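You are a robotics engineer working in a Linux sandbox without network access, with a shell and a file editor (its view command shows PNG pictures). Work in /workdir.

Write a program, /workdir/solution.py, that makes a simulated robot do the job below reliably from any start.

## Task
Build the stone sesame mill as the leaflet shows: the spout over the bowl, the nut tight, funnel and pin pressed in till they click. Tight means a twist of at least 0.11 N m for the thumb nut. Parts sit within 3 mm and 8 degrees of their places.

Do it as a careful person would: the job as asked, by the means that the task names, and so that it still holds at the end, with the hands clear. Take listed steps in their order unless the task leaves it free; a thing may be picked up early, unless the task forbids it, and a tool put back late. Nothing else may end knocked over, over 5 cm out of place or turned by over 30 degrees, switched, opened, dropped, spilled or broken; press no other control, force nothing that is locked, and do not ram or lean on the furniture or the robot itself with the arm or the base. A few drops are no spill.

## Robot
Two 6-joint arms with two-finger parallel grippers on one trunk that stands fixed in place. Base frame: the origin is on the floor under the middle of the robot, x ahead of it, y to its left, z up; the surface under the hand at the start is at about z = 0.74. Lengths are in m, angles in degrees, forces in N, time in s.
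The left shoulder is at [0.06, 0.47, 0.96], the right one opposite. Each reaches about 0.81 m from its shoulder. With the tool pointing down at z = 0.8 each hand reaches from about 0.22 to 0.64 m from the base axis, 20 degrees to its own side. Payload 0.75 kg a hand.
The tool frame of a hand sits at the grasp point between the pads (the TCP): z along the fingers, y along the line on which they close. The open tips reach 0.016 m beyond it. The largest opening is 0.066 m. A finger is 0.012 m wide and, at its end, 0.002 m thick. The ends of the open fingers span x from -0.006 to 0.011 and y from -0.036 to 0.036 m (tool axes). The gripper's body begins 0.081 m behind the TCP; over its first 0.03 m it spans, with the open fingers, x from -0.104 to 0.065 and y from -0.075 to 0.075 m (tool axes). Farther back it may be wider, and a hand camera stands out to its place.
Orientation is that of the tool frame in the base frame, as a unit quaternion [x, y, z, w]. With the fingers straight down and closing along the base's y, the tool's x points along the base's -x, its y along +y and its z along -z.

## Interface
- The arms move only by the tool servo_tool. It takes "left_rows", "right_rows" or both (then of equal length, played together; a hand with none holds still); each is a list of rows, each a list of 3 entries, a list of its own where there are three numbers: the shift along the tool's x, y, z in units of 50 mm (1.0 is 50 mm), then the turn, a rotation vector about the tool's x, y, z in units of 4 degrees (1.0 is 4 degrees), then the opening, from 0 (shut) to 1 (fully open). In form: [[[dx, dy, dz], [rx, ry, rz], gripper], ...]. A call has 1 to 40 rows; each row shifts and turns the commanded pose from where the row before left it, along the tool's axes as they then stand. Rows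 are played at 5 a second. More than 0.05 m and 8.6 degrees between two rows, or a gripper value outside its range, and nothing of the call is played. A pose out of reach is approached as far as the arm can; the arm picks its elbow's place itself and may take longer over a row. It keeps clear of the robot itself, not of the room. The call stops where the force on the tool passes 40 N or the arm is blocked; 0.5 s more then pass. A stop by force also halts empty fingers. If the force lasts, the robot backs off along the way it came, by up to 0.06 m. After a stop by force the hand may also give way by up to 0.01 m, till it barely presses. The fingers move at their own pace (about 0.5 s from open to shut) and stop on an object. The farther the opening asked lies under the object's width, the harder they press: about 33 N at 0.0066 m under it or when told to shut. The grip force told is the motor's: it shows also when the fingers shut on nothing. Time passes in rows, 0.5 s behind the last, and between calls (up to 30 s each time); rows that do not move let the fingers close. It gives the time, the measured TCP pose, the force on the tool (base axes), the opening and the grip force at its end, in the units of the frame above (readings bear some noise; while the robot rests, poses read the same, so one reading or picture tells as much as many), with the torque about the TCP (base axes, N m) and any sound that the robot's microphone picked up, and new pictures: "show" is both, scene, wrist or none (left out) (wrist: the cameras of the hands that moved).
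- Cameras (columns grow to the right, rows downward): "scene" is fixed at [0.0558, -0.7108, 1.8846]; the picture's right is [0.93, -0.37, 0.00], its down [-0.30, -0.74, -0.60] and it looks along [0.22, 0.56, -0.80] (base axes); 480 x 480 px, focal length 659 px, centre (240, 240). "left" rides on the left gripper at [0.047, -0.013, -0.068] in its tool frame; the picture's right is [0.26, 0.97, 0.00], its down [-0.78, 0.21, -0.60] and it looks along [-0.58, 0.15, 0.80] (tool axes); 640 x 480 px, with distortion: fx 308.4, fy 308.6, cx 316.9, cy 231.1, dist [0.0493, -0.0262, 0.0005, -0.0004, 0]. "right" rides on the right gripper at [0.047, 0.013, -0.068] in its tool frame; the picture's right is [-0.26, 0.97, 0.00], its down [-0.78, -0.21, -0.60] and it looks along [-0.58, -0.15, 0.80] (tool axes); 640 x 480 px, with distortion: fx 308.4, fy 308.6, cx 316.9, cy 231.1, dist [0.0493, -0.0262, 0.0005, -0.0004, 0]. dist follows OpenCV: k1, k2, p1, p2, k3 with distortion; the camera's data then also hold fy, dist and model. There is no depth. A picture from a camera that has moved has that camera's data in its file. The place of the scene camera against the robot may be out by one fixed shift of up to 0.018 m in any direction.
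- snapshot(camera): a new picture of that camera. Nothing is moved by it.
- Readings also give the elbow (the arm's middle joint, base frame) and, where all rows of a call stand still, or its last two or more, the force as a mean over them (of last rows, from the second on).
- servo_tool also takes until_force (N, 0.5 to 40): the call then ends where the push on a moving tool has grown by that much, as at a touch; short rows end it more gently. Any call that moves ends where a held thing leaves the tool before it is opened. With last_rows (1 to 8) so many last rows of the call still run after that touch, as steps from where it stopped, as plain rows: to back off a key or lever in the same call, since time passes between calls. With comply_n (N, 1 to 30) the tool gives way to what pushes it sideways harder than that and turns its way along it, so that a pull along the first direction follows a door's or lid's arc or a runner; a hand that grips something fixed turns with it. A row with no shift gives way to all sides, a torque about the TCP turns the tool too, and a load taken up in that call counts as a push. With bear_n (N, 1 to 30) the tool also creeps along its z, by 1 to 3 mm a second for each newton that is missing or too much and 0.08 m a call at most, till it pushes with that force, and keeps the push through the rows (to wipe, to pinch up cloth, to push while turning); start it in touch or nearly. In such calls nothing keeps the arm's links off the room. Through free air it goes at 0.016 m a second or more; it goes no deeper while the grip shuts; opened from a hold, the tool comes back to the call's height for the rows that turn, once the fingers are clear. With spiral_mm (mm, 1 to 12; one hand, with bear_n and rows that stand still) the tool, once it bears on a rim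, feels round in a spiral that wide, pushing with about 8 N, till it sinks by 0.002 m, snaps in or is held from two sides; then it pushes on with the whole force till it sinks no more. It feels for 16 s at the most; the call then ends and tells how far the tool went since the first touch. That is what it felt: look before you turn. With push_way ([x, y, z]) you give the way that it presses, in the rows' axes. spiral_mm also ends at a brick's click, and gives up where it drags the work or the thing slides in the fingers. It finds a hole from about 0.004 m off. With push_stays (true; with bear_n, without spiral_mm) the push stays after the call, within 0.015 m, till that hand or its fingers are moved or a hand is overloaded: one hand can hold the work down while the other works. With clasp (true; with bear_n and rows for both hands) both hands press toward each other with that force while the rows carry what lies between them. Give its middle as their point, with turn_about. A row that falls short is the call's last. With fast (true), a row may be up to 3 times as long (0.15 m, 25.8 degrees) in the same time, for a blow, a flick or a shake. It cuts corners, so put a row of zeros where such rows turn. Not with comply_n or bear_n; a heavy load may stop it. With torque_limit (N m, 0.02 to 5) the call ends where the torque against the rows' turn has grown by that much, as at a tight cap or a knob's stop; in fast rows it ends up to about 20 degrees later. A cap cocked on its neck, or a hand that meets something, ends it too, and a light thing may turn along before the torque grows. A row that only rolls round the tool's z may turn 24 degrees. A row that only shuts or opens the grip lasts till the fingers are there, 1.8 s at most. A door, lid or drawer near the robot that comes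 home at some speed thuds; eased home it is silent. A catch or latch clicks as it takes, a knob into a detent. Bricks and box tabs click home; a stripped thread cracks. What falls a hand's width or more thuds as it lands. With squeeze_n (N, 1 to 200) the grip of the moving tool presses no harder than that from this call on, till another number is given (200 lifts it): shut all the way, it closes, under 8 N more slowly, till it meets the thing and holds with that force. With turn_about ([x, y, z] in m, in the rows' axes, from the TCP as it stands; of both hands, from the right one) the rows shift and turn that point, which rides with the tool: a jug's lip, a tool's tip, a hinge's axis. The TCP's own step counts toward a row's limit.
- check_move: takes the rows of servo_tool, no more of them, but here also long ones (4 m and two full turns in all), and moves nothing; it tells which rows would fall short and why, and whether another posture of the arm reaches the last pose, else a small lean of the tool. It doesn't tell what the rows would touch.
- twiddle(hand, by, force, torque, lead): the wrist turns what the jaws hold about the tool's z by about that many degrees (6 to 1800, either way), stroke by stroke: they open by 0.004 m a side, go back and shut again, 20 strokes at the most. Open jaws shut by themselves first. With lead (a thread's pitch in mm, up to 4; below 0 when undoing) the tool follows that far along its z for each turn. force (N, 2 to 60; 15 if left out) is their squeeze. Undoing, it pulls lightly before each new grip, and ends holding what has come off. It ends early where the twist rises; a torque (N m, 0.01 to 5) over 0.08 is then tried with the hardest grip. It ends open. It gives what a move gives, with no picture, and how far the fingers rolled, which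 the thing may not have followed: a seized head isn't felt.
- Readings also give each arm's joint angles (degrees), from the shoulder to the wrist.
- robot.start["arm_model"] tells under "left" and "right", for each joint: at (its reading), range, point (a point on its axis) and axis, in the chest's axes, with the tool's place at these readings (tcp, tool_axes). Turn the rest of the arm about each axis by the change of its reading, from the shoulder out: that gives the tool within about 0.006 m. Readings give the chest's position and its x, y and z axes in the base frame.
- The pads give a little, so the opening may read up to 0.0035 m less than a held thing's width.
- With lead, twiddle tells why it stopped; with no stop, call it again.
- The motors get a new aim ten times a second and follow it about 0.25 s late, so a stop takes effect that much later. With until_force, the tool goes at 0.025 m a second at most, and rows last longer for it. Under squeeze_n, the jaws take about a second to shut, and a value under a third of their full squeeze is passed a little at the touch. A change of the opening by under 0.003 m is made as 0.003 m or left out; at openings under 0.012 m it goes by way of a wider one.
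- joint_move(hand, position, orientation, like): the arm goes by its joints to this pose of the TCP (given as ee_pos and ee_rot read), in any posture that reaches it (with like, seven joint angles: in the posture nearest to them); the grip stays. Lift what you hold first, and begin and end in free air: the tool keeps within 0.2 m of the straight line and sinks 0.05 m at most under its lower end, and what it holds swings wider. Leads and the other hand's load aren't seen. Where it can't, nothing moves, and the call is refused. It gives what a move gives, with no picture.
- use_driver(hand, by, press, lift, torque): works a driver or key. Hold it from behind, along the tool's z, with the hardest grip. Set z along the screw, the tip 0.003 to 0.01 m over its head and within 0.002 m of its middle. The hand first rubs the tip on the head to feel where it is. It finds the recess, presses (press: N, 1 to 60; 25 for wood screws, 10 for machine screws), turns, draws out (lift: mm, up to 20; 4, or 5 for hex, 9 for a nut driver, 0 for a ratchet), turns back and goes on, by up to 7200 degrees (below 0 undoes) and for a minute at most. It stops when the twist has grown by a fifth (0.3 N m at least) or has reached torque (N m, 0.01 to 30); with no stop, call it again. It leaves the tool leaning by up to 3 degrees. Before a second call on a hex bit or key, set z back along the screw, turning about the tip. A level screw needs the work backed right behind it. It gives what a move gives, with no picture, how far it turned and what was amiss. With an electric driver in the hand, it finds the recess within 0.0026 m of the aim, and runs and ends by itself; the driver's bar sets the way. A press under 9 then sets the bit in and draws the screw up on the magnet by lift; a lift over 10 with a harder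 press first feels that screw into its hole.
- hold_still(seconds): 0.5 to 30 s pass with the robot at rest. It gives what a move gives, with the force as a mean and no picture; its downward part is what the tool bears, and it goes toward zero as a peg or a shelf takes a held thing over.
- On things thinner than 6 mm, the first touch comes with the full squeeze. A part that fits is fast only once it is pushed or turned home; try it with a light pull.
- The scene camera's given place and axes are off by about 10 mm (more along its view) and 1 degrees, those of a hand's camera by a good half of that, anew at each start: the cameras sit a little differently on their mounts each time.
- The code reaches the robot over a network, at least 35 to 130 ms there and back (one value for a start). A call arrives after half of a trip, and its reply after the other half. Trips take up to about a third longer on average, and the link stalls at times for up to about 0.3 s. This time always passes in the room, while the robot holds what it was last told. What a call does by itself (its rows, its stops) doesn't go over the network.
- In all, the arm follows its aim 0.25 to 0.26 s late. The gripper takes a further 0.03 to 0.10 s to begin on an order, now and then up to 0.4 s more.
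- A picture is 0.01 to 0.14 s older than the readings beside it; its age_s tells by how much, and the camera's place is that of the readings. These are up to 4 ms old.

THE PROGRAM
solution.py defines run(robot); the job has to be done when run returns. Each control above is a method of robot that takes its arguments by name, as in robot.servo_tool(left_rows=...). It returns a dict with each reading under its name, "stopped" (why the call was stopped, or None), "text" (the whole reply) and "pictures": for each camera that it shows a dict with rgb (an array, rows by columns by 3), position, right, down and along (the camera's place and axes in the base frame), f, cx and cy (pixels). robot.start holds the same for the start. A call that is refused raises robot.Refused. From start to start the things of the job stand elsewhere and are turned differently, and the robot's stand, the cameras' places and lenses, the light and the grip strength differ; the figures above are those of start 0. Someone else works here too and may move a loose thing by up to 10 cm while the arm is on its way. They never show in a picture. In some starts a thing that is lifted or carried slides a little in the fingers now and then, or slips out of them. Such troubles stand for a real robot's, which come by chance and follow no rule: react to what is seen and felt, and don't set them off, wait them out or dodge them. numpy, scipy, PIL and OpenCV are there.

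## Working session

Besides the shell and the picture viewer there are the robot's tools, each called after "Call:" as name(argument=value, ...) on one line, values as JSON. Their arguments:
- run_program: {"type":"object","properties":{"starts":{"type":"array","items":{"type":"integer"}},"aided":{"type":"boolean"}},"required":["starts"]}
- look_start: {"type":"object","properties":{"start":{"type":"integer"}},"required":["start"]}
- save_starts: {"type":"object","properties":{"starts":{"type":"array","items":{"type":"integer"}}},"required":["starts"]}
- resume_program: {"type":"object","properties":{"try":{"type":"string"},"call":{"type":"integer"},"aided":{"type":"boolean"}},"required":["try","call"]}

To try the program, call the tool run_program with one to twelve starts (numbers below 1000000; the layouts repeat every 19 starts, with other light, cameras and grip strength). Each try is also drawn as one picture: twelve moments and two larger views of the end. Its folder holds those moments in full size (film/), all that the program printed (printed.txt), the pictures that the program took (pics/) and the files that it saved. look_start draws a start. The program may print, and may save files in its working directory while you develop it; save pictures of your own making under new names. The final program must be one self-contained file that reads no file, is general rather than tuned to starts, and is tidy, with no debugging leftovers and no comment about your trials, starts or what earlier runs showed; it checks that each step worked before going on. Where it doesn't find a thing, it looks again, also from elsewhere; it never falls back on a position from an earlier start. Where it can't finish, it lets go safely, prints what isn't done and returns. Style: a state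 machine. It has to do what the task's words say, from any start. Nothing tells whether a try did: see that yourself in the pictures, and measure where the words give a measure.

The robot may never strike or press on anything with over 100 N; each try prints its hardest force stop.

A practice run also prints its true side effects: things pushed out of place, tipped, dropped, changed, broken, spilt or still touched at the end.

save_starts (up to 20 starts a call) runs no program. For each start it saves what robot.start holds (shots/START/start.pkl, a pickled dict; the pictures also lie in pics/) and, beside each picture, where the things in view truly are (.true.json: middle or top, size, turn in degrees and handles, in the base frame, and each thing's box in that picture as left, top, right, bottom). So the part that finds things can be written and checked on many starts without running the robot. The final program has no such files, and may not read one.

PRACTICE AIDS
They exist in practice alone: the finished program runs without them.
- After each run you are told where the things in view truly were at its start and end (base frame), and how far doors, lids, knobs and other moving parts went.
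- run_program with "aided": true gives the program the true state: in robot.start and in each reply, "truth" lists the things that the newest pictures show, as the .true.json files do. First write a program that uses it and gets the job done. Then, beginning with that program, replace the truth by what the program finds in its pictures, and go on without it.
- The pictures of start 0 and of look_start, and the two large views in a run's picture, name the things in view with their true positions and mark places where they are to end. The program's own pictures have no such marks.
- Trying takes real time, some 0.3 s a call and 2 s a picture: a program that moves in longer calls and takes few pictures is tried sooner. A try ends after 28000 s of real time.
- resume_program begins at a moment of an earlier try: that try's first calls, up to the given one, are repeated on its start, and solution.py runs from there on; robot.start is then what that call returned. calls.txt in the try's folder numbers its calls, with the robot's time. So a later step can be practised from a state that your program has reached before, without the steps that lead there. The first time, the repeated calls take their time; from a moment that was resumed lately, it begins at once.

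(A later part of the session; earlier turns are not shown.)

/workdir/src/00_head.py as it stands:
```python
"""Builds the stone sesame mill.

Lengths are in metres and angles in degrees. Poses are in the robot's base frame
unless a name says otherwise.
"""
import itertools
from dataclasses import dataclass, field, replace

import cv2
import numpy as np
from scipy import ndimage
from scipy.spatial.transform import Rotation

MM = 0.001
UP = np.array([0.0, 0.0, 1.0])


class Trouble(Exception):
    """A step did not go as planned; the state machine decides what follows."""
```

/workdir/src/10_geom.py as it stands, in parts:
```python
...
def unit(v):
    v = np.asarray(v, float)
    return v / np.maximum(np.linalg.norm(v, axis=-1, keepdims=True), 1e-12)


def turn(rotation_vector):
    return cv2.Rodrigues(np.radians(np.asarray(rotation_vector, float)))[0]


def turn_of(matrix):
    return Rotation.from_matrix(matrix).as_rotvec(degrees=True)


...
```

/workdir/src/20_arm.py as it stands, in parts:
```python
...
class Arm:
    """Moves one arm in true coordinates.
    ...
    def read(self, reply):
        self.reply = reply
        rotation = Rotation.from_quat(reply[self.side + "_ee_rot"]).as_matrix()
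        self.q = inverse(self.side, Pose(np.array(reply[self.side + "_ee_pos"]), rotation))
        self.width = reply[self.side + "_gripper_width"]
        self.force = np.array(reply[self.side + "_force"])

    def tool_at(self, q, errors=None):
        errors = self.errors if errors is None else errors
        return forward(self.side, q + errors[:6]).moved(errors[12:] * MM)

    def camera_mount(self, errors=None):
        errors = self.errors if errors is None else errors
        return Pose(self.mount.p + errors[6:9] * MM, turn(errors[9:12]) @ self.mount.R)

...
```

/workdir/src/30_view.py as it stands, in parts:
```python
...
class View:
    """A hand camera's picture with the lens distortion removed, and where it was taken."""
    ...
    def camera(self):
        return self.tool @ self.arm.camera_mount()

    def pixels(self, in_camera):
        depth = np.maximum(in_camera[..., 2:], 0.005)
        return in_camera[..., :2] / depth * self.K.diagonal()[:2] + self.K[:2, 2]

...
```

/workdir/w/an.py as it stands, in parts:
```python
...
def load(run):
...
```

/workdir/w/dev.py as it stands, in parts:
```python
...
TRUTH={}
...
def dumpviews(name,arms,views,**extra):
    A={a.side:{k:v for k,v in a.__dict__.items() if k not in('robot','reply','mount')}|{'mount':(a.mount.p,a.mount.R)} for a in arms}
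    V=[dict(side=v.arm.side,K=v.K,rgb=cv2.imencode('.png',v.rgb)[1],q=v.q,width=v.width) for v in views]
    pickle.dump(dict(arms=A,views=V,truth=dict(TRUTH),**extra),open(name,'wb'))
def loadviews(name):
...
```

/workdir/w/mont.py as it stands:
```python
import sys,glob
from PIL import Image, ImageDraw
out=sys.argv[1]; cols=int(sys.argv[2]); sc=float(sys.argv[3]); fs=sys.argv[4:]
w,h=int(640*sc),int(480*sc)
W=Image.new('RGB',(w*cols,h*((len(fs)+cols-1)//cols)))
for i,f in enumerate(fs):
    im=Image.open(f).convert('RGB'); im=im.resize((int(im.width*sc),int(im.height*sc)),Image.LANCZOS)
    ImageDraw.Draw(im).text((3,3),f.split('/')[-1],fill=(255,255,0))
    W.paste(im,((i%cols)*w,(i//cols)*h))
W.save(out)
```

Call:
run_program(starts=[13,2,7], aided=true)

```text
start 13: the program ran to its end; ended at 26 s after 24 calls; force stops 0; side effects: none; picture: runs/010_start13/film.png
truly, at the start (base frame, m): mill base middle [0.498, 0.057, 0.826], turned -86.0 degrees; sesame bowl middle [0.385, -0.387, 0.757], turned -101.0 degrees; catch pan middle [0.453, 0.376, 0.756], turned -95.0 degrees; furrowed millstone middle [0.644, 0.425, 0.766], turned 119.0 degrees; runner stone middle [0.574, 0.291, 0.769], turned -95.0 degrees; brass collar middle [0.544, -0.096, 0.754], turned 79.0 degrees; wooden grip middle [0.494, -0.294, 0.771], turned -158.0 degrees; thumb nut middle [0.478, -0.405, 0.748], turned 147.0 degrees; copper funnel middle [0.426, -0.238, 0.76], turned -156.0 degrees; handle pin middle [0.494, -0.181, 0.756], turned -57.0 degrees; millstone board middle [0.504, 0.36, 0.744], turned -95.0 degrees; mill fittings board middle [0.505, -0.215, 0.751], turned -90.0 degrees
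truly, at the end (base frame, m): mill base middle [0.498, 0.057, 0.826], turned -86.0 degrees; sesame bowl middle [0.385, -0.387, 0.757], turned -101.0 degrees; catch pan middle [0.453, 0.376, 0.756], turned -95.0 degrees; furrowed millstone middle [0.644, 0.425, 0.766], turned 119.0 degrees; runner stone middle [0.574, 0.291, 0.769], turned -95.0 degrees; wooden grip middle [0.494, -0.294, 0.771], turned -158.0 degrees; thumb nut middle [0.478, -0.405, 0.748], turned 147.0 degrees; copper funnel middle [0.426, -0.238, 0.76], turned -156.0 degrees; handle pin middle [0.494, -0.181, 0.756], turned -57.0 degrees; millstone board middle [0.504, 0.36, 0.744], turned -95.0 degrees; mill fittings board middle [0.505, -0.215, 0.751], turned -90.0 degrees; blue tea bowl middle [0.473, -0.638, 0.763], turned -90.0 degrees; sesame mill leaflet middle [0.804, 0.025, 0.873], turned -100.0 degrees

start 2: the program ran to its end; ended at 28 s after 24 calls; force stops 0; side effects: none; picture: runs/010_start2/film.png
truly, at the start (base frame, m): mill base middle [0.523, 0.019, 0.826], turned -94.0 degrees; sesame bowl middle [0.388, 0.13, 0.757], turned -83.0 degrees; catch pan middle [0.439, 0.331, 0.756], turned -91.0 degrees; furrowed millstone middle [0.609, 0.409, 0.766], turned -156.0 degrees; runner stone middle [0.566, 0.256, 0.769], turned -91.0 degrees; brass collar middle [0.365, -0.326, 0.754], turned -173.0 degrees; wooden grip middle [0.465, -0.35, 0.771], turned -155.0 degrees; thumb nut middle [0.348, 0.015, 0.748], turned -62.0 degrees; copper funnel middle [0.577, -0.159, 0.76], turned 136.0 degrees; handle pin middle [0.477, -0.297, 0.756], turned -136.0 degrees; millstone board middle [0.491, 0.319, 0.744], turned -91.0 degrees; mill fittings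 board middle [0.496, -0.274, 0.751], turned -89.0 degrees
truly, at the end (base frame, m): mill base middle [0.523, 0.019, 0.826], turned -94.0 degrees; sesame bowl middle [0.388, 0.13, 0.757], turned -83.0 degrees; catch pan middle [0.439, 0.331, 0.756], turned -91.0 degrees; furrowed millstone middle [0.609, 0.409, 0.766], turned -156.0 degrees; runner stone middle [0.566, 0.256, 0.769], turned -91.0 degrees; brass collar middle [0.365, -0.326, 0.754], turned -173.0 degrees; wooden grip middle [0.465, -0.35, 0.771], turned -155.0 degrees; thumb nut middle [0.348, 0.015, 0.748], turned -62.0 degrees; copper funnel middle [0.577, -0.159, 0.76], turned 136.0 degrees; handle pin middle [0.477, -0.297, 0.756], turned -136.0 degrees; millstone board middle [0.491, 0.319, 0.744], turned -91.0 degrees; mill fittings board middle [0.496, -0.274, 0.751], turned -89.0 degrees; sesame mill leaflet middle [0.796, 0.023, 0.873], turned -92.0 degrees

start 7: the program ran to its end; ended at 27 s after 24 calls; force stops 0; side effects: none; picture: runs/010_start7/film.png
truly, at the start (base frame, m): mill base middle [0.469, 0.069, 0.826], turned -92.0 degrees; sesame bowl middle [0.363, -0.228, 0.765], turned -82.0 degrees; catch pan middle [0.365, 0.318, 0.756], turned -88.0 degrees; furrowed millstone middle [0.562, 0.469, 0.766], turned -177.0 degrees; runner stone middle [0.549, 0.3, 0.769], turned -89.0 degrees; brass collar middle [0.53, -0.343, 0.752], turned 94.0 degrees; wooden grip middle [0.507, -0.296, 0.771], turned -89.0 degrees; thumb nut middle [0.398, -0.348, 0.753], turned 5.0 degrees; copper funnel middle [0.483, -0.379, 0.752], turned 119.0 degrees; handle pin middle [0.47, -0.198, 0.756], turned 73.0 degrees; mill fittings board middle [0.476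, -0.215, 0.751], turned -89.0 degrees; millstone board middle [0.472, 0.36, 0.744], turned -89.0 degrees
truly, at the end (base frame, m): mill base middle [0.469, 0.069, 0.826], turned -92.0 degrees; catch pan middle [0.365, 0.318, 0.756], turned -88.0 degrees; furrowed millstone middle [0.562, 0.469, 0.766], turned -177.0 degrees; runner stone middle [0.549, 0.3, 0.769], turned -89.0 degrees; brass collar middle [0.53, -0.343, 0.752], turned 94.0 degrees; wooden grip middle [0.507, -0.296, 0.771], turned -89.0 degrees; thumb nut middle [0.398, -0.348, 0.753], turned 5.0 degrees; copper funnel middle [0.483, -0.379, 0.752], turned 119.0 degrees; millstone board middle [0.472, 0.36, 0.744], turned -89.0 degrees; mill fittings board middle [0.476, -0.215, 0.751], turned -89.0 degrees; sesame mill leaflet middle [0.766, 0.09, 0.873], turned -96.0 degrees; blue tea bowl middle [0.423, -0.638, 0.763], turned -90.0 degrees
```

```bash
cd /workdir; cat runs/010_start13/log.txt; python3 w/mont.py w/t0.png 5 0.6 $(ls runs/010_start13/pics/*left.png | tail -5) $(ls runs/010_start13/pics/*right.png | tail -5) $(ls runs/010_start7/pics/*right.png | tail -5)
```

```text
cat: runs/010_start13/log.txt: No such file or directory
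```

View /workdir/w/t0.png

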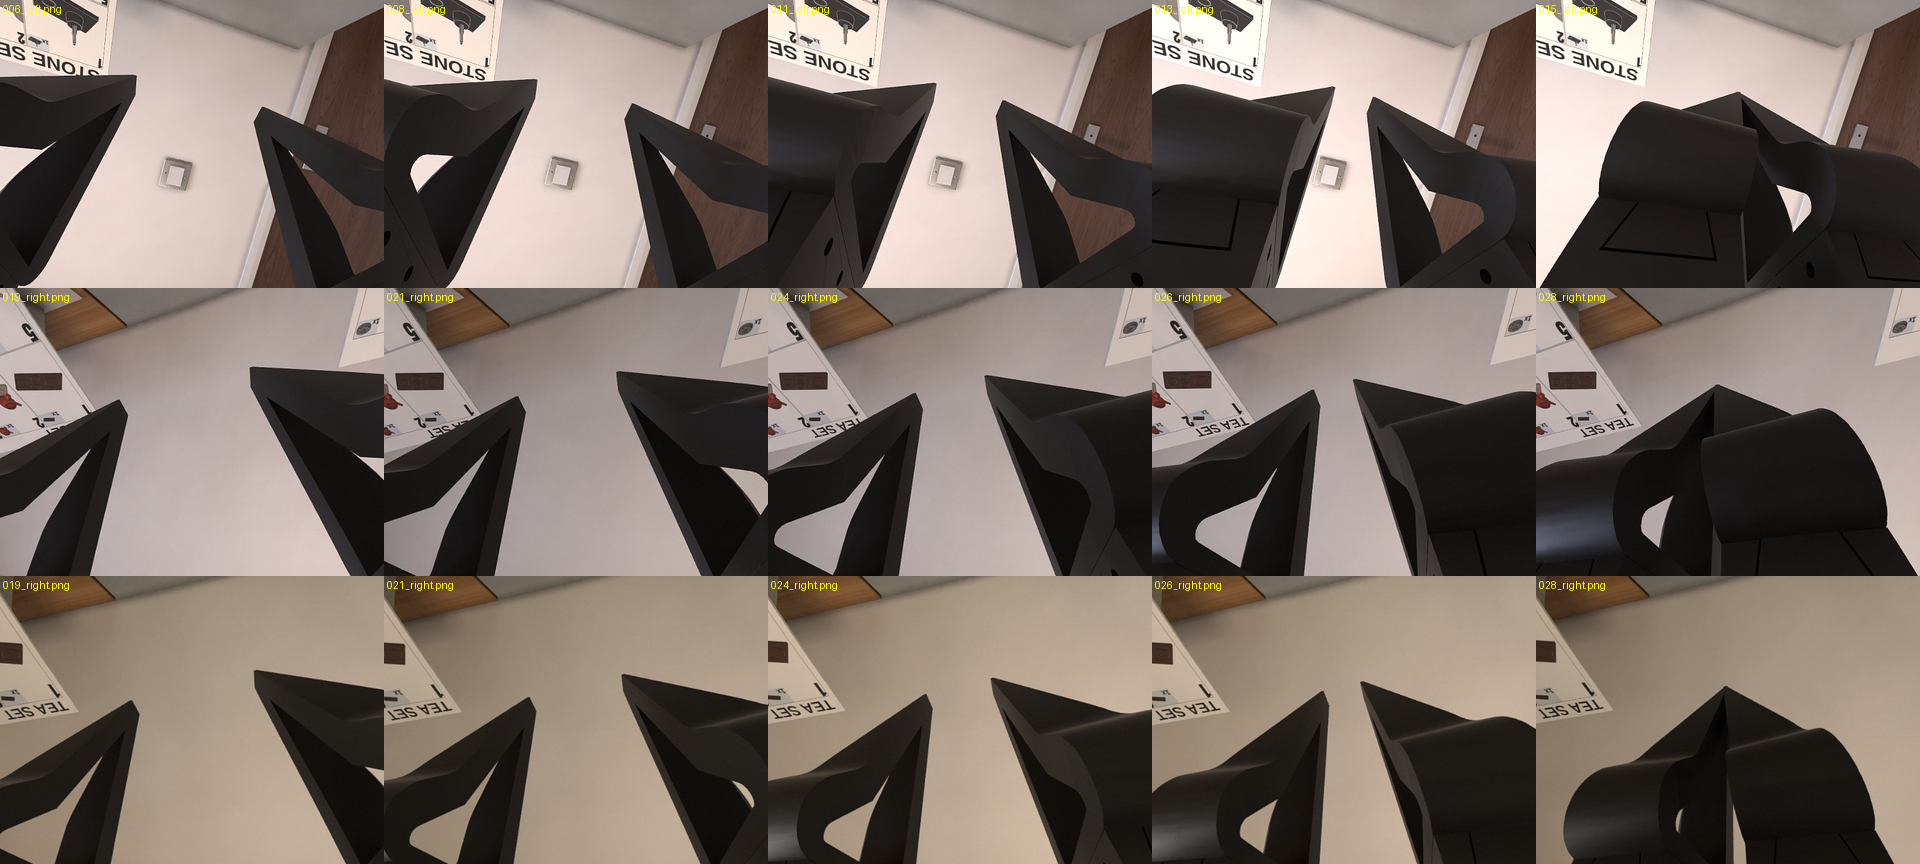

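```bash
cd /workdir; cat > src/35_calib.py <<'EOF'
# ---------------------------------------------------------------- self-calibration

ERROR_SPREAD = np.array([1.5, 0.4, 0.5, 3.5, 1.5, 2.5, 4.0, 4.0, 4.0, 0.35, 0.35, 0.35, 0.5, 0.5, 0.5])
VIEW_SPREAD = np.array([0.2 * MM] * 3 + [np.radians(0.03)] * 3)


def feature_tracks(views):
    """Surface marks seen in three or more views, as lists of (view number, ray at unit depth)."""
    sift, matcher, rays, marks = cv2.SIFT_create(1200, contrastThreshold=0.012, enable_precise_upscale=True), cv2.BFMatcher(), [], []
    for view in views:
        free = (~view.finger_mask(margin=30)).astype(np.uint8)
        spots, descriptors = sift.detectAndCompute(cv2.cvtColor(view.rgb, cv2.COLOR_RGB2GRAY), free)
        rays.append((np.array([s.pt for s in spots]).reshape(-1, 2) - view.K[:2, 2]) / view.K.diagonal()[:2])
        marks.append(np.sqrt(descriptors / descriptors.sum(1, keepdims=True)) if len(spots) > 20 else None)
    parent = {}

    def root(node):
        while parent.setdefault(node, node) != node:
            node = parent[node]
        return node

    for i, j in itertools.combinations(range(len(views)), 2):
        if marks[i] is None or marks[j] is None:
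            continue
        pairs = np.array([(a.queryIdx, a.trainIdx) for a, b in matcher.knnMatch(marks[i], marks[j], k=2)
                          if a.distance < 0.78 * b.distance])
        if len(pairs) < 15:
            continue
        _, agree = cv2.findEssentialMat(rays[i][pairs[:, 0]], rays[j][pairs[:, 1]], np.eye(3), cv2.RANSAC, 0.999, 0.003)
        if agree is not None and agree.sum() >= 13:
            for a, b in pairs[agree.ravel() > 0]:
                parent[root((i, a))] = root((j, b))
    groups = {}
    for node in list(parent):
        groups.setdefault(root(node), []).append(node)
    return [[(i, rays[i][k]) for i, k in group] for group in groups.values()
            if len(group) >= 3 and len({i for i, _ in group}) == len(group)]


def triangulate(cameras, track):
    normal, target = np.zeros((3, 3)), np.zeros(3)
    for i, ray in track:
        direction = unit(cameras[i].R @ np.r_[ray, 1.0])
        across = np.eye(3) - np.outer(direction, direction)
        normal += across
        target += across @ cameras[i].p
    return np.linalg.solve(normal, target) if np.linalg.eigvalsh(normal)[0] > 0.02 else None


def calibrate(arms, views):
    """Bundle adjustment for both arms' joint offsets and camera mounts.

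    Returns the median miss in pixels and the covariance of the arms' errors.
    """
    cameras = [view.camera for view in views]
    points, seen = [], []
    for track in feature_tracks(views):
        point = triangulate(cameras, track)
        if point is not None and 0.1 < point[0] < 1.0 and abs(point[1]) < 0.9 and 0.65 < point[2] < 1.05:
            seen += [(i, len(points), *ray) for i, ray in track]
            points.append(point)
    if len(points) < 60:
        return np.inf, None
    points, seen = np.array(points), np.array(seen)
    shot, mark, rays = seen[:, 0].astype(int), seen[:, 1].astype(int), seen[:, 2:]
    count, focal = len(views), views[0].K[0, 0]
    spread = np.r_[ERROR_SPREAD, ERROR_SPREAD, np.tile(VIEW_SPREAD, count)]
    state = np.r_[arms[0].errors, arms[1].errors, np.zeros(6 * count)]
    for step in range(28):
        places, axes, chain = [], [], np.zeros((6 * count, len(state)))
        for i, view in enumerate(views):
            first = 15 * arms.index(view.arm)
            errors, own = state[first:first + 15], state[30 + 6 * i:36 + 6 * i]
            camera, *nudged = [view.arm.tool_at(view.q, e) @ view.arm.camera_mount(e)
                               for e in np.vstack([errors, errors + 0.01 * np.eye(15)])]
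            chain[6 * i:6 * i + 6, first:first + 15] = np.array(
                [np.r_[n.p - camera.p, np.radians(turn_of(n.R @ camera.R.T))] for n in nudged]).T / 0.01
            chain[6 * i:6 * i + 6, 30 + 6 * i:36 + 6 * i] = np.eye(6)
            places.append(camera.p + own[:3])
            axes.append(turn(np.degrees(own[3:])) @ camera.R)
        offset, axes = points[mark] - np.array(places)[shot], np.array(axes)[shot]
        local = np.einsum("nji,nj->ni", axes, offset)
        depth = np.maximum(local[:, 2:], 0.03)
        miss = (local[:, :2] / depth - rays) * focal
        slope = np.concatenate([np.broadcast_to(np.eye(2), (len(miss), 2, 2)), -(local[:, :2] / depth)[..., None]], 2)
        by_point = focal / depth[..., None] * slope @ axes.transpose(0, 2, 1)
        by_view = np.concatenate([-by_point, np.cross(offset[:, None], by_point) * -1], 2)
        weight = 1 / (1 + (miss ** 2).sum(1) / max(0.5, 25 * 0.7 ** step) ** 2) / 0.5 ** 2
        point_block, view_block = np.tile(np.eye(3), (len(points), 1, 1)), np.zeros((count, 6, 6))
        point_pull, view_pull = np.zeros((len(points), 3)), np.zeros((count, 6))
        mixed = np.zeros((count, len(points), 6, 3))
        np.add.at(point_block, mark, np.einsum("n,nki,nkj->nij", weight, by_point, by_point))
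        np.add.at(view_block, shot, np.einsum("n,nki,nkj->nij", weight, by_view, by_view))
        np.add.at(point_pull, mark, np.einsum("n,nki,nk->ni", weight, by_point, miss))
        np.add.at(view_pull, shot, np.einsum("n,nki,nk->ni", weight, by_view, miss))
        mixed[shot, mark] = np.einsum("n,nki,nkj->nij", weight, by_view, by_point)
        point_inverse = np.linalg.inv(point_block)
        flat, reduced = [m.transpose(0, 2, 1, 3).reshape(6 * count, -1) for m in (mixed, mixed @ point_inverse)]
        normal = chain.T @ (block_diag(*view_block) - reduced @ flat.T) @ chain + np.diag(spread ** -2)
        pull = chain.T @ (view_pull.ravel() - reduced @ point_pull.ravel()) + state / spread ** 2
        change = -np.linalg.solve(normal, pull)
        state = state + change
        points -= np.einsum("nij,nj->ni", point_inverse, point_pull + (flat.T @ chain @ change).reshape(-1, 3))
    arms[0].errors, arms[1].errors = state[:15], state[15:30]
    calibrate.info = (points, np.bincount(shot[np.linalg.norm(miss, axis=1) < 1], minlength=count), state[30:].reshape(-1, 6))  # DEV
    return np.median(np.linalg.norm(miss, axis=1)), np.linalg.inv(normal)[:30, :30]


EOF
sed -i 's/^from scipy.spatial.transform import Rotation/from scipy.linalg import block_diag\nfrom scipy.spatial.transform import Rotation/' src/00_head.py
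cat > w/L.py <<'EOF'
import glob,sys
for _f in sorted(glob.glob('/workdir/src/*.py'))+['/workdir/w/dev.py']: exec(compile(open(_f).read(),_f,'exec'))
from PIL import Image, ImageDraw
def montage(ims,cols,out='/workdir/w/t0.png'):
    h=max(i.shape[0] for i in ims); w=max(i.shape[1] for i in ims); rows=(len(ims)+cols-1)//cols
    M=np.zeros((rows*h,cols*w,3),np.uint8)
    for k,i in enumerate(ims): M[k//cols*h:k//cols*h+i.shape[0],k%cols*w:k%cols*w+i.shape[1]]=i
    Image.fromarray(M).save(out)
EOF
cat > w/t.py <<'EOF'
exec(open('w/L.py').read())
class FR: pass
for s in (13,2,7):
    log=pickle.load(open(f'runs/007_start{s}/log.pkl','rb')); r=FR(); r.start=log[0][3]
    arms=[Arm(r,x) for x in('left','right')]
    V=[View(arms[h=='right'],b['pictures'][h]) for h,q,cp,a,b in log[1:]]
    for A in arms:
        st=np.stack([v.rgb.max(2) for v in V if v.arm is A]); m=cv2.dilate((np.percentile(st,75,axis=0)<95).astype(np.uint8),np.ones((15,15),np.uint8))>0
        for v in V:
            if v.arm is A: v.finger_mask=lambda margin,m=m:m
    for sub in (V[0::2],V[1::2],V):
        for A in arms: A.errors=np.zeros(15)
        t=time.time(); e,C=calibrate(arms,sub); print(s,len(sub),'px',e,'t',time.time()-t,len(calibrate.info[0]),calibrate.info[2].std(0)*[1e3,1e3,1e3,57,57,57])
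        for A in arms: print('   ',A.errors.round(2))
    print('   sd',np.sqrt(C.diagonal())[:15].round(2))
    for t in r.start['truth']: TRUTH[t['name']]=t
    dumpviews(f'w/cal{s}.pkl',arms,V,points=calibrate.info[0])
EOF
python3 w/t.py
```

```text
Still running in the background as job /tmp/bash_jobs.1000/eeececf4e7d8 (pid 1907).
```

```bash
cat /tmp/bash_jobs.1000/eeececf4e7d8/stdout; top -bn1 | head -12
```

```text
top - 18:22:35 up  1:13,  0 users,  load average: 1.27, 1.17, 0.76
Tasks: 83 total, 2 running, 81 sleep, 0 d-sleep, 0 stopped, 0 zombie
%Cpu(s): 18.2 us,  0.0 sy,  0.0 ni, 38.6 id,  0.0 wa,  0.0 hi,  0.0 si, 43.2 st 
MiB Mem :   3984.7 total,   3476.2 free,    577.1 used,    110.2 buff/cache     
MiB Swap:      0.0 total,      0.0 free,      0.0 used.   3407.6 avail Mem 

  PID USER      PR  NI    VIRT    RES    SHR S  %CPU  %MEM     TIME+ COMMAND
 1913 agent     20   0  803856 389076  55164 R  38.5   9.5   9:18.35 python3.13
    1 root      10 -10   65356  13096   9984 S   0.0   0.3   0:15.48 process_a+
    2 root      20   0       0      0      0 S   0.0   0.0   0:00.00 kthreadd
    3 root      20   0       0      0      0 S   0.0   0.0   0:00.00 pool_work+
    4 root       0 -20       0      0      0 I   0.0   0.0   0:00.00 kworker/R+
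```

```bash
kill -- -$(cat /tmp/bash_jobs.1000/eeececf4e7d8/pid); cd /workdir; python3 - <<'EOF'
import re
s=open('src/35_calib.py').read()
s=s.replace("""    sift, matcher, rays, marks = cv2.SIFT_create(1200, contrastThreshold=0.012, enable_precise_upscale=True), cv2.BFMatcher(), [], []
""","""    sift = cv2.SIFT_create(1200, contrastThreshold=0.012, enable_precise_upscale=True)
    rays, marks = [], []
""")
s=s.replace("""        pairs = np.array([(a.queryIdx, a.trainIdx) for a, b in matcher.knnMatch(marks[i], marks[j], k=2)
                          if a.distance < 0.78 * b.distance])
        if len(pairs) < 15:
            continue
        _, agree = cv2.findEssentialMat(rays[i][pairs[:, 0]], rays[j][pairs[:, 1]], np.eye(3), cv2.RANSAC, 0.999, 0.003)
""","""        gap = 1 - marks[i] @ marks[j].T
        rows, best = np.arange(len(gap)), gap.argmin(1)
        nearest = gap[rows, best]
        gap[rows, best] = 1
        pairs = np.c_[rows, best][nearest < 0.6 * gap.min(1)]
        pairs = pairs[np.unique(pairs[:, 1], return_index=True)[1]]
        directions = [unit(np.c_[rays[k][pairs[:, n]], np.ones(len(pairs))] @ views[k].camera.R.T)
                      for n, k in enumerate((i, j))]
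        baseline = unit(views[i].camera.p - views[j].camera.p)
        pairs = pairs[np.abs(np.cross(*directions) @ baseline) < 0.17]
        if len(pairs) < 15:
            continue
        _, agree = cv2.findEssentialMat(rays[i][pairs[:, 0]], rays[j][pairs[:, 1]], np.eye(3),
                                        cv2.USAC_DEFAULT, 0.999, 0.003, 400)
""")
open('src/35_calib.py','w').write(s)
s=open('w/t.py').read()
s=s.replace("for s in (13,2,7):","import cProfile\nfor s in map(int,sys.argv[1:]):").replace("(V[0::2],V[1::2],V)","(V[0::2],V[1::2],V[:])")
open('w/t.py','w').write(s)
EOF
timeout 300 python3 -u -m cProfile -s tottime w/t.py 13 | head -32
```

```text
13 30 px 0.22705513199912508 t 6.362650156021118 721 [0.0806 0.0797 0.0519 0.0093 0.0091 0.019 ]
    [-0.85  0.21 -0.27  0.77 -1.51 -1.98 -4.84 -3.3  -5.45  0.13  0.22 -0.01 -0.01  0.1  -0.07]
    [-0.32  0.02  0.28 -0.35  0.17  0.96 -3.41  1.57 -1.46  0.16 -0.22  0.    0.01 -0.1   0.07]
13 30 px 0.2248502903018105 t 9.624877691268921 927 [0.0496 0.0734 0.0624 0.0087 0.0083 0.0085]
    [-0.8   0.28 -0.27  0.77 -1.55 -1.88 -4.94 -2.94 -6.09  0.18  0.27 -0.01 -0.01 -0.1  -0.05]
    [-0.37  0.05  0.28 -0.35  0.14  0.93 -3.02  2.01 -1.12  0.19 -0.23  0.    0.01  0.1   0.05]
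13 60 px 0.2492749831405574 t 28.370596885681152 1648 [0.0778 0.0743 0.0751 0.0098 0.0098 0.0167]
    [-0.83  0.29 -0.27  0.77 -1.55 -1.92 -4.97 -3.03 -5.97  0.16  0.25 -0.01 -0.01  0.1  -0.13]
    [-0.34  0.05  0.29 -0.35  0.14  0.95 -3.28  1.86 -1.21  0.18 -0.19  0.    0.01 -0.1   0.13]
   sd [0.05 0.05 0.04 0.02 0.03 0.35 0.16 0.28 0.21 0.02 0.02 0.35 0.5  0.41 0.45]
         9625885 function calls (9609165 primitive calls) in 47.911 seconds

   Ordered by: internal time

   ncalls  tottime  percall  cumtime  percall filename:lineno(function)
      120   11.927    0.099   11.927    0.099 {method 'detectAndCompute' of 'cv2.Feature2D' objects}
     1628    6.122    0.004    6.122    0.004 {findEssentialMat}
        3    5.076    1.692   44.357   14.786 35_calib.py:60(calibrate)
        3    4.167    1.389   26.168    8.723 35_calib.py:7(feature_tracks)
   233841    1.441    0.000    1.441    0.000 {method 'reduce' of 'numpy.ufunc' objects}
    50400    1.283    0.000    4.729    0.000 10_geom.py:12(turn_of)
    64442    1.234    0.000    3.829    0.000 10_geom.py:95(forward)
    50462    1.076    0.000    2.173    0.000 numeric.py:2373(isclose)
   193388    0.977    0.000    1.285    0.000 10_geom.py:21(about_z)
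    77797    0.969    0.000    1.357    0.000 _index_tricks_impl.py:344(__getitem__)
   193388    0.922    0.000    1.236    0.000 10_geom.py:16(about_y)
       60    0.880    0.015    0.880    0.015 {imencode}
   686129    0.782    0.000    0.782    0.000 {built-in method numpy.array}
      551    0.756    0.001    0.756    0.001 {method 'reshape' of 'numpy.ndarray' objects}
    67800    0.662    0.000    0.662    0.000 {Rodrigues}
   967771    0.592    0.000    0.592    0.000 {method 'setdefault' of 'dict' objects}
       60    0.509    0.008    0.509    0.008 {remap}bash: kill: (-1907) - No such process
```

```bash
cd /workdir; sed -i 's/(V\[0::2\],V\[1::2\],V\[:\])/(V[:],)/' w/t.py; python3 w/t.py 2 7; cp w/t.py w/cal007.py
cat > w/t.py <<'EOF'
exec(open('w/L.py').read())
VS=[]
for s in (13,2,7):
    arms,_,_=loadviews(f'w/cal{s}.pkl'); a2,V,_=loadviews(f'runs/010_start{s}/v.pkl')
    for v in V: v.arm.errors=arms[v.arm.side].errors
    VS+=V
# corners of the tips: extremes of the dark silhouettes
xs=np.arange(-40,45,1.0); ys=np.arange(-3,60,1.0); zs=np.arange(-80,24,1.0)
G=np.stack(np.meshgrid(xs,ys,zs,indexing='ij'),-1).reshape(-1,3)*MM
miss=np.zeros(len(G)); seen=np.zeros(len(G))
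for v in VS:
    if v.arm.side=='left': continue
    g=v.rgb.max(2); bg=g>70
    for sg in (1,-1):
        P=G*[1,sg,1]+[0,sg*v.width/2,0]; L=v.arm.camera_mount().local(P); uv=np.round(v.pixels(L)).astype(int)
        ok=(L[:,2]>0.006)&(uv[:,0]>=0)&(uv[:,0]<640)&(uv[:,1]>=0)&(uv[:,1]<480)
        miss[ok]+=bg[uv[ok,1],uv[ok,0]]; seen+=ok
print([round(v.width,4) for v in VS[:5]])
O=((miss<=2)&(seen>3)).reshape(len(xs),len(ys),len(zs))
for z in (20,18,17,16,15,14,12,10,5,0,-5,-10,-20,-30,-40,-50,-60):
    S=O[:,:,list(zs).index(z)]
    print(z,[(int(y),int(xs[S[:,k]].min()),int(xs[S[:,k]].max())) for k,y in enumerate(ys) if S[:,k].any() and (y in(-2,-1,0,1,2,3,4,6,8) or y%5==0)])
EOF
python3 w/t.py
```

```text
2 60 px 0.24773243346850526 t 29.308295011520386 2189 [0.0965 0.0957 0.0981 0.0151 0.0147 0.0132]
    [-1.05  0.    0.24  4.38 -0.93  1.16 -0.4   7.8   4.28  0.23  0.58 -0.03  0.   -1.21 -0.2 ]
    [ 1.11  0.26 -0.49 -1.96 -1.83  1.45  2.65 -2.55  0.06  0.38  0.13  0.05 -0.    1.21  0.2 ]
   sd [0.05 0.04 0.04 0.02 0.03 0.35 0.12 0.3  0.2  0.02 0.02 0.35 0.5  0.41 0.44]
7 60 px 0.2588729485860015 t 23.30720067024231 1748 [0.0769 0.0788 0.0735 0.0131 0.0097 0.0125]
    [ 1.65  0.22  0.05 -5.15 -0.13  0.61 -2.5   6.35 -1.2  -0.21 -0.36 -0.02  0.02  0.16  0.6 ]
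    [ 0.84  0.49 -0.18 -2.98  0.53 -0.65  5.58  0.24 -2.83  0.42  0.07 -0.   -0.02 -0.16 -0.6 ]
   sd [0.05 0.04 0.04 0.02 0.03 0.35 0.13 0.29 0.21 0.02 0.02 0.35 0.5  0.42 0.45]
[0.066, 0.05, 0.035, 0.0201, 0.0]
20 [(2, -3, 5), (3, -5, 4), (4, -7, 3), (5, -8, 2), (6, -10, 2), (8, -13, 0), (10, -16, -1), (15, -24, -5), (20, -32, -9), (25, -40, -13), (30, -40, -17), (35, -40, -22), (40, -40, -24), (45, -40, -28), (50, -40, -40)]
18 [(1, 2, 6), (2, -3, 6), (3, -6, 5), (4, -7, 4), (5, -9, 3), (6, -10, 3), (8, -14, 1), (10, -16, 0), (15, -24, -4), (20, -33, -8), (25, -40, -12), (30, -40, -16), (35, -40, -21), (40, -40, -21), (45, -40, -28), (50, -40, -36), (55, -39, -39)]
17 [(1, -2, 7), (2, -3, 6), (3, -6, 6), (4, -7, 5), (5, -9, 4), (6, -11, 3), (8, -13, 2), (10, -17, 0), (15, -25, -4), (20, -33, -7), (25, -40, -11), (30, -40, -16), (35, -40, -20), (40, -40, -20), (45, -40, -24), (50, -40, -39), (55, -38, -38)]
16 [(1, -2, 8), (2, -4, 7), (3, -6, 6), (4, -8, 5), (5, -9, 5), (6, -11, 4), (8, -14, 2), (10, -17, 1), (15, -25, -3), (20, -33, -7), (25, -40, -11), (30, -40, -15), (35, -40, -20), (40, -40, -20), (45, -40, -23), (50, -40, -39), (55, -38, -37)]
15 [(1, -2, 8), (2, -4, 7), (3, -6, 6), (4, -8, 6), (5, -9, 5), (6, -11, 5), (8, -14, 3), (10, -17, 1), (15, -25, -3), (20, -33, -6), (25, -40, -10), (30, -40, -14), (35, -40, -21), (40, -40, -19), (45, -40, -23), (50, -40, -39), (55, -38, -36)]
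14 [(1, -3, 8), (2, -4, 8), (3, -6, 7), (4, -8, 6), (5, -9, 6), (6, -11, 5), (8, -14, 3), (10, -18, 2), (15, -25, -2), (20, -33, -6), (25, -40, -10), (30, -40, -14), (35, -40, -18), (40, -40, -19), (45, -40, -22), (50, -40, -34), (55, -38, -36)]
12 [(1, -3, 9), (2, -4, 9), (3, -6, 8), (4, -8, 7), (5, -10, 7), (6, -12, 6), (8, -14, 5), (10, -18, 3), (15, -26, -1), (20, -34, -5), (25, -40, -9), (30, -40, -13), (35, -40, -17), (40, -40, -18), (45, -40, -22), (50, -40, -33), (55, -37, -36)]
10 [(1, -2, 10), (2, -5, 9), (3, -7, 9), (4, -9, 8), (5, -10, 8), (6, -12, 7), (8, -15, 6), (10, -18, 4), (15, -26, 0), (20, -34, -4), (25, -40, -8), (30, -40, -12), (35, -40, -15), (40, -40, -17), (45, -40, -21), (50, -40, -31), (55, -37, -30)]
5 [(1, 0, 12), (2, -6, 11), (3, -7, 11), (4, -9, 10), (5, -11, 10), (6, -13, 10), (8, -16, 8), (10, -19, 7), (15, -27, 3), (20, -35, -1), (25, -40, -5), (30, -40, -9), (35, -40, -11), (40, -40, -14), (45, -40, -18), (50, -39, -22), (55, -36, -26)]
0 [(1, 4, 13), (2, -7, 13), (3, -9, 13), (4, -11, 12), (5, -12, 12), (6, -14, 12), (8, -17, 11), (10, -20, 9), (15, -28, 6), (20, -36, 2), (25, -40, -2), (30, -40, -7), (35, -40, -8), (40, -40, -12), (45, -40, -16), (50, -40, -20), (55, -29, -19)]
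-5 [(1, 5, 14), (2, -4, 15), (3, -10, 14), (4, -12, 14), (5, -13, 14), (6, -15, 13), (8, -18, 13), (10, -21, 12), (15, -29, 8), (20, -37, 4), (25, -40, 0), (30, -40, -4), (35, -40, -5), (40, -40, -9), (45, -40, -15), (50, -29, -16), (55, -28, -19)]
-10 [(1, 9, 16), (2, -2, 16), (3, -11, 16), (4, -13, 16), (5, -14, 15), (6, -16, 15), (8, -19, 15), (10, -22, 14), (15, -30, 11), (20, -38, 7), (25, -40, 3), (30, -40, 0), (35, -40, -3), (40, -40, -6), (45, -25, -9), (50, -28, -11), (55, -27, -19)]
-20 [(1, 15, 19), (2, 7, 19), (3, -6, 19), (4, -14, 19), (5, -16, 19), (6, -18, 19), (8, -21, 18), (10, -24, 17), (15, -32, 16), (20, -40, 13), (25, -40, 9), (30, -40, 6), (35, -40, 1), (40, -19, 0), (45, -20, -4), (50, -20, -11), (55, -19, -18)]
-30 [(1, 20, 22), (2, 10, 22), (3, 0, 21), (4, -10, 22), (5, -18, 22), (6, -20, 21), (8, -23, 21), (10, -26, 21), (15, -34, 19), (20, -40, 17), (25, -40, 14), (30, -40, 12), (35, -40, 10), (40, -40, 4), (45, -9, -3), (55, -5, 6)]
-40 [(1, 25, 25), (2, 16, 25), (3, 14, 25), (4, -4, 26), (5, -13, 25), (6, -22, 25), (8, -25, 24), (10, -28, 24), (15, -36, 23), (20, -40, 21), (25, -40, 21), (30, -40, 19), (35, -40, 12), (40, -40, 4), (45, 4, 13), (50, 2, 11), (55, -3, 6)]
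-50 [(2, 21, 29), (3, 20, 31), (4, 19, 30), (5, -8, 31), (6, -16, 30), (8, -30, 31), (10, -36, 31), (15, -37, 30), (20, -38, 30), (25, -38, 27), (30, -38, 19), (35, -38, 18), (40, -36, 13), (45, -15, 3), (50, -12, 1), (55, -9, -4)]
-60 [(-2, 35, 37), (-1, 8, 37), (0, 8, 37), (1, 8, 40), (2, 9, 37), (3, 9, 37), (4, 8, 39), (5, 8, 40), (6, 8, 39), (8, 8, 44), (10, 9, 44), (15, 8, 38), (20, 9, 32), (25, 20, 20)]
```

```bash
cd /workdir; ls . src w runs; wc -l src/*.py; cat src/00_head.py src/10_geom.py
```

```text
.:
pics
runs
shots
solution.py
src
start0
w

runs:
002_start1
003_start12
004_start3
005_start13
006_start13
007_start13
007_start2
007_start7
008_start4
009_start4
010_start13
010_start2
010_start7

src:
00_head.py
10_geom.py
20_arm.py
30_view.py
35_calib.py

w:
L.py
an.py
an2.py
an3.py
ba.py
cal007.py
cal13.pkl
cal2.pkl
cal7.pkl
dev.py
e1.py
lib0.py
mk.sh
mont.py
scenes_a.png
scenes_b.png
scenes_c.png
t.png
t.py
t0.png
t1.png
   22 src/00_head.py
  117 src/10_geom.py
   87 src/20_arm.py
   31 src/30_view.py
  118 src/35_calib.py
  375 total
"""Builds the stone sesame mill.

Lengths are in metres and angles in degrees. Poses are in the robot's base frame
unless a name says otherwise.
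"""
import itertools
from dataclasses import dataclass, field, replace

import cv2
import numpy as np
from scipy import ndimage
from scipy.linalg import block_diag
from scipy.spatial.transform import Rotation

MM = 0.001
UP = np.array([0.0, 0.0, 1.0])


class Trouble(Exception):
    """A step did not go as planned; the state machine decides what follows."""


# ---------------------------------------------------------------- geometry

def unit(v):
    v = np.asarray(v, float)
    return v / np.maximum(np.linalg.norm(v, axis=-1, keepdims=True), 1e-12)


def turn(rotation_vector):
    return cv2.Rodrigues(np.radians(np.asarray(rotation_vector, float)))[0]


def turn_of(matrix):
    return Rotation.from_matrix(matrix).as_rotvec(degrees=True)


def about_y(angle):
    c, s = np.cos(np.radians(angle)), np.sin(np.radians(angle))
    return np.array([[c, 0, s], [0, 1, 0], [-s, 0, c]])


def about_z(angle):
    c, s = np.cos(np.radians(angle)), np.sin(np.radians(angle))
    return np.array([[c, -s, 0], [s, c, 0], [0, 0, 1]])


def bearing(v):
    return np.degrees(np.arctan2(v[1], v[0]))


def wrapped(angle, period=360.0):
    return (angle + period / 2) % period - period / 2


def angle_between(a, b):
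    return np.degrees(np.arccos(np.clip(unit(a) @ unit(b), -1, 1)))


def swing(a, b):
    """The shortest rotation that takes direction a to direction b."""
    axis = np.cross(a, b)
    if np.linalg.norm(axis) < 1e-9:
        axis = np.cross(a, [0.6, 0.8, 0.0])
    return turn(unit(axis) * angle_between(a, b))


@dataclass(frozen=True)
class Pose:
    p: np.ndarray
    R: np.ndarray

    def __matmul__(self, other):
        return Pose(self.p + self.R @ other.p, self.R @ other.R)

    @property
    def axis(self):
        return self.R[:, 2]

    def inverse(self):
        return Pose(-self.R.T @ self.p, self.R.T)

    def place(self, points):
        return np.asarray(points, float) @ self.R.T + self.p

    def local(self, points):
        return (np.asarray(points, float) - self.p) @ self.R

    def moved(self, shift):
        return Pose(self.p + shift, self.R)

    def turned(self, rotation, pivot):
        return Pose(pivot + rotation @ (self.p - pivot), rotation @ self.R)

    def toward(self, other, share):
        return Pose(self.p + share * (other.p - self.p), turn(share * turn_of(other.R @ self.R.T)) @ self.R)


def upright(position, yaw=0.0):
    return Pose(np.array(position, float), about_z(yaw))


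def leaning(heading, lean):
    """Tool axes whose fingers lean from straight down toward a heading, the camera behind them."""
    return about_z(heading) @ about_y(180.0 - lean)


# ---------------------------------------------------------------- arm kinematics
# Joint vectors: waist, upper arm from upright, elbow bend, forearm roll, wrist pitch, wrist roll.

SHOULDER = {"left": np.array([0.06, 0.47, 0.96]), "right": np.array([0.06, -0.47, 0.96])}
UPPER_ARM, FOREARM, HAND = 0.3059, 0.3000, 0.1997
JOINT_LOW = np.array([-120.0, -70.0, 17.0, -160.0, 14.0, -168.0])
JOINT_HIGH = np.array([120.0, 78.0, 158.0, 160.0, 120.0, 168.0])


def forward(side, q):
    waist = about_z(q[0])
    upper, lower = waist @ about_y(q[1]), waist @ about_y(q[1] + q[2])
    tool = lower @ about_z(q[3]) @ about_y(q[4]) @ about_z(q[5])
    return Pose(SHOULDER[side] + UPPER_ARM * upper[:, 2] + FOREARM * lower[:, 2] + HAND * tool[:, 2], tool)


def inverse(side, pose):
    wrist = pose.p - HAND * pose.axis - SHOULDER[side]
    bend = np.arccos(np.clip((wrist @ wrist - UPPER_ARM ** 2 - FOREARM ** 2) / (2 * UPPER_ARM * FOREARM), -1, 1))
    lift = (np.arctan2(np.hypot(wrist[0], wrist[1]), wrist[2])
            - np.arctan2(FOREARM * np.sin(bend), UPPER_ARM + FOREARM * np.cos(bend)))
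    waist = bearing(wrist)
    rest = (about_z(waist) @ about_y(np.degrees(lift + bend))).T @ pose.R
    return np.r_[waist, np.degrees([lift, bend, np.arctan2(rest[1, 2], rest[0, 2]),
                                    np.arccos(np.clip(rest[2, 2], -1, 1)), np.arctan2(rest[2, 1], -rest[2, 0])])]


def joint_margin(q):
    """Degrees to the nearest limit, singular wrist or stretched elbow."""
    return min((q - JOINT_LOW).min(), (JOINT_HIGH - q).min())
```

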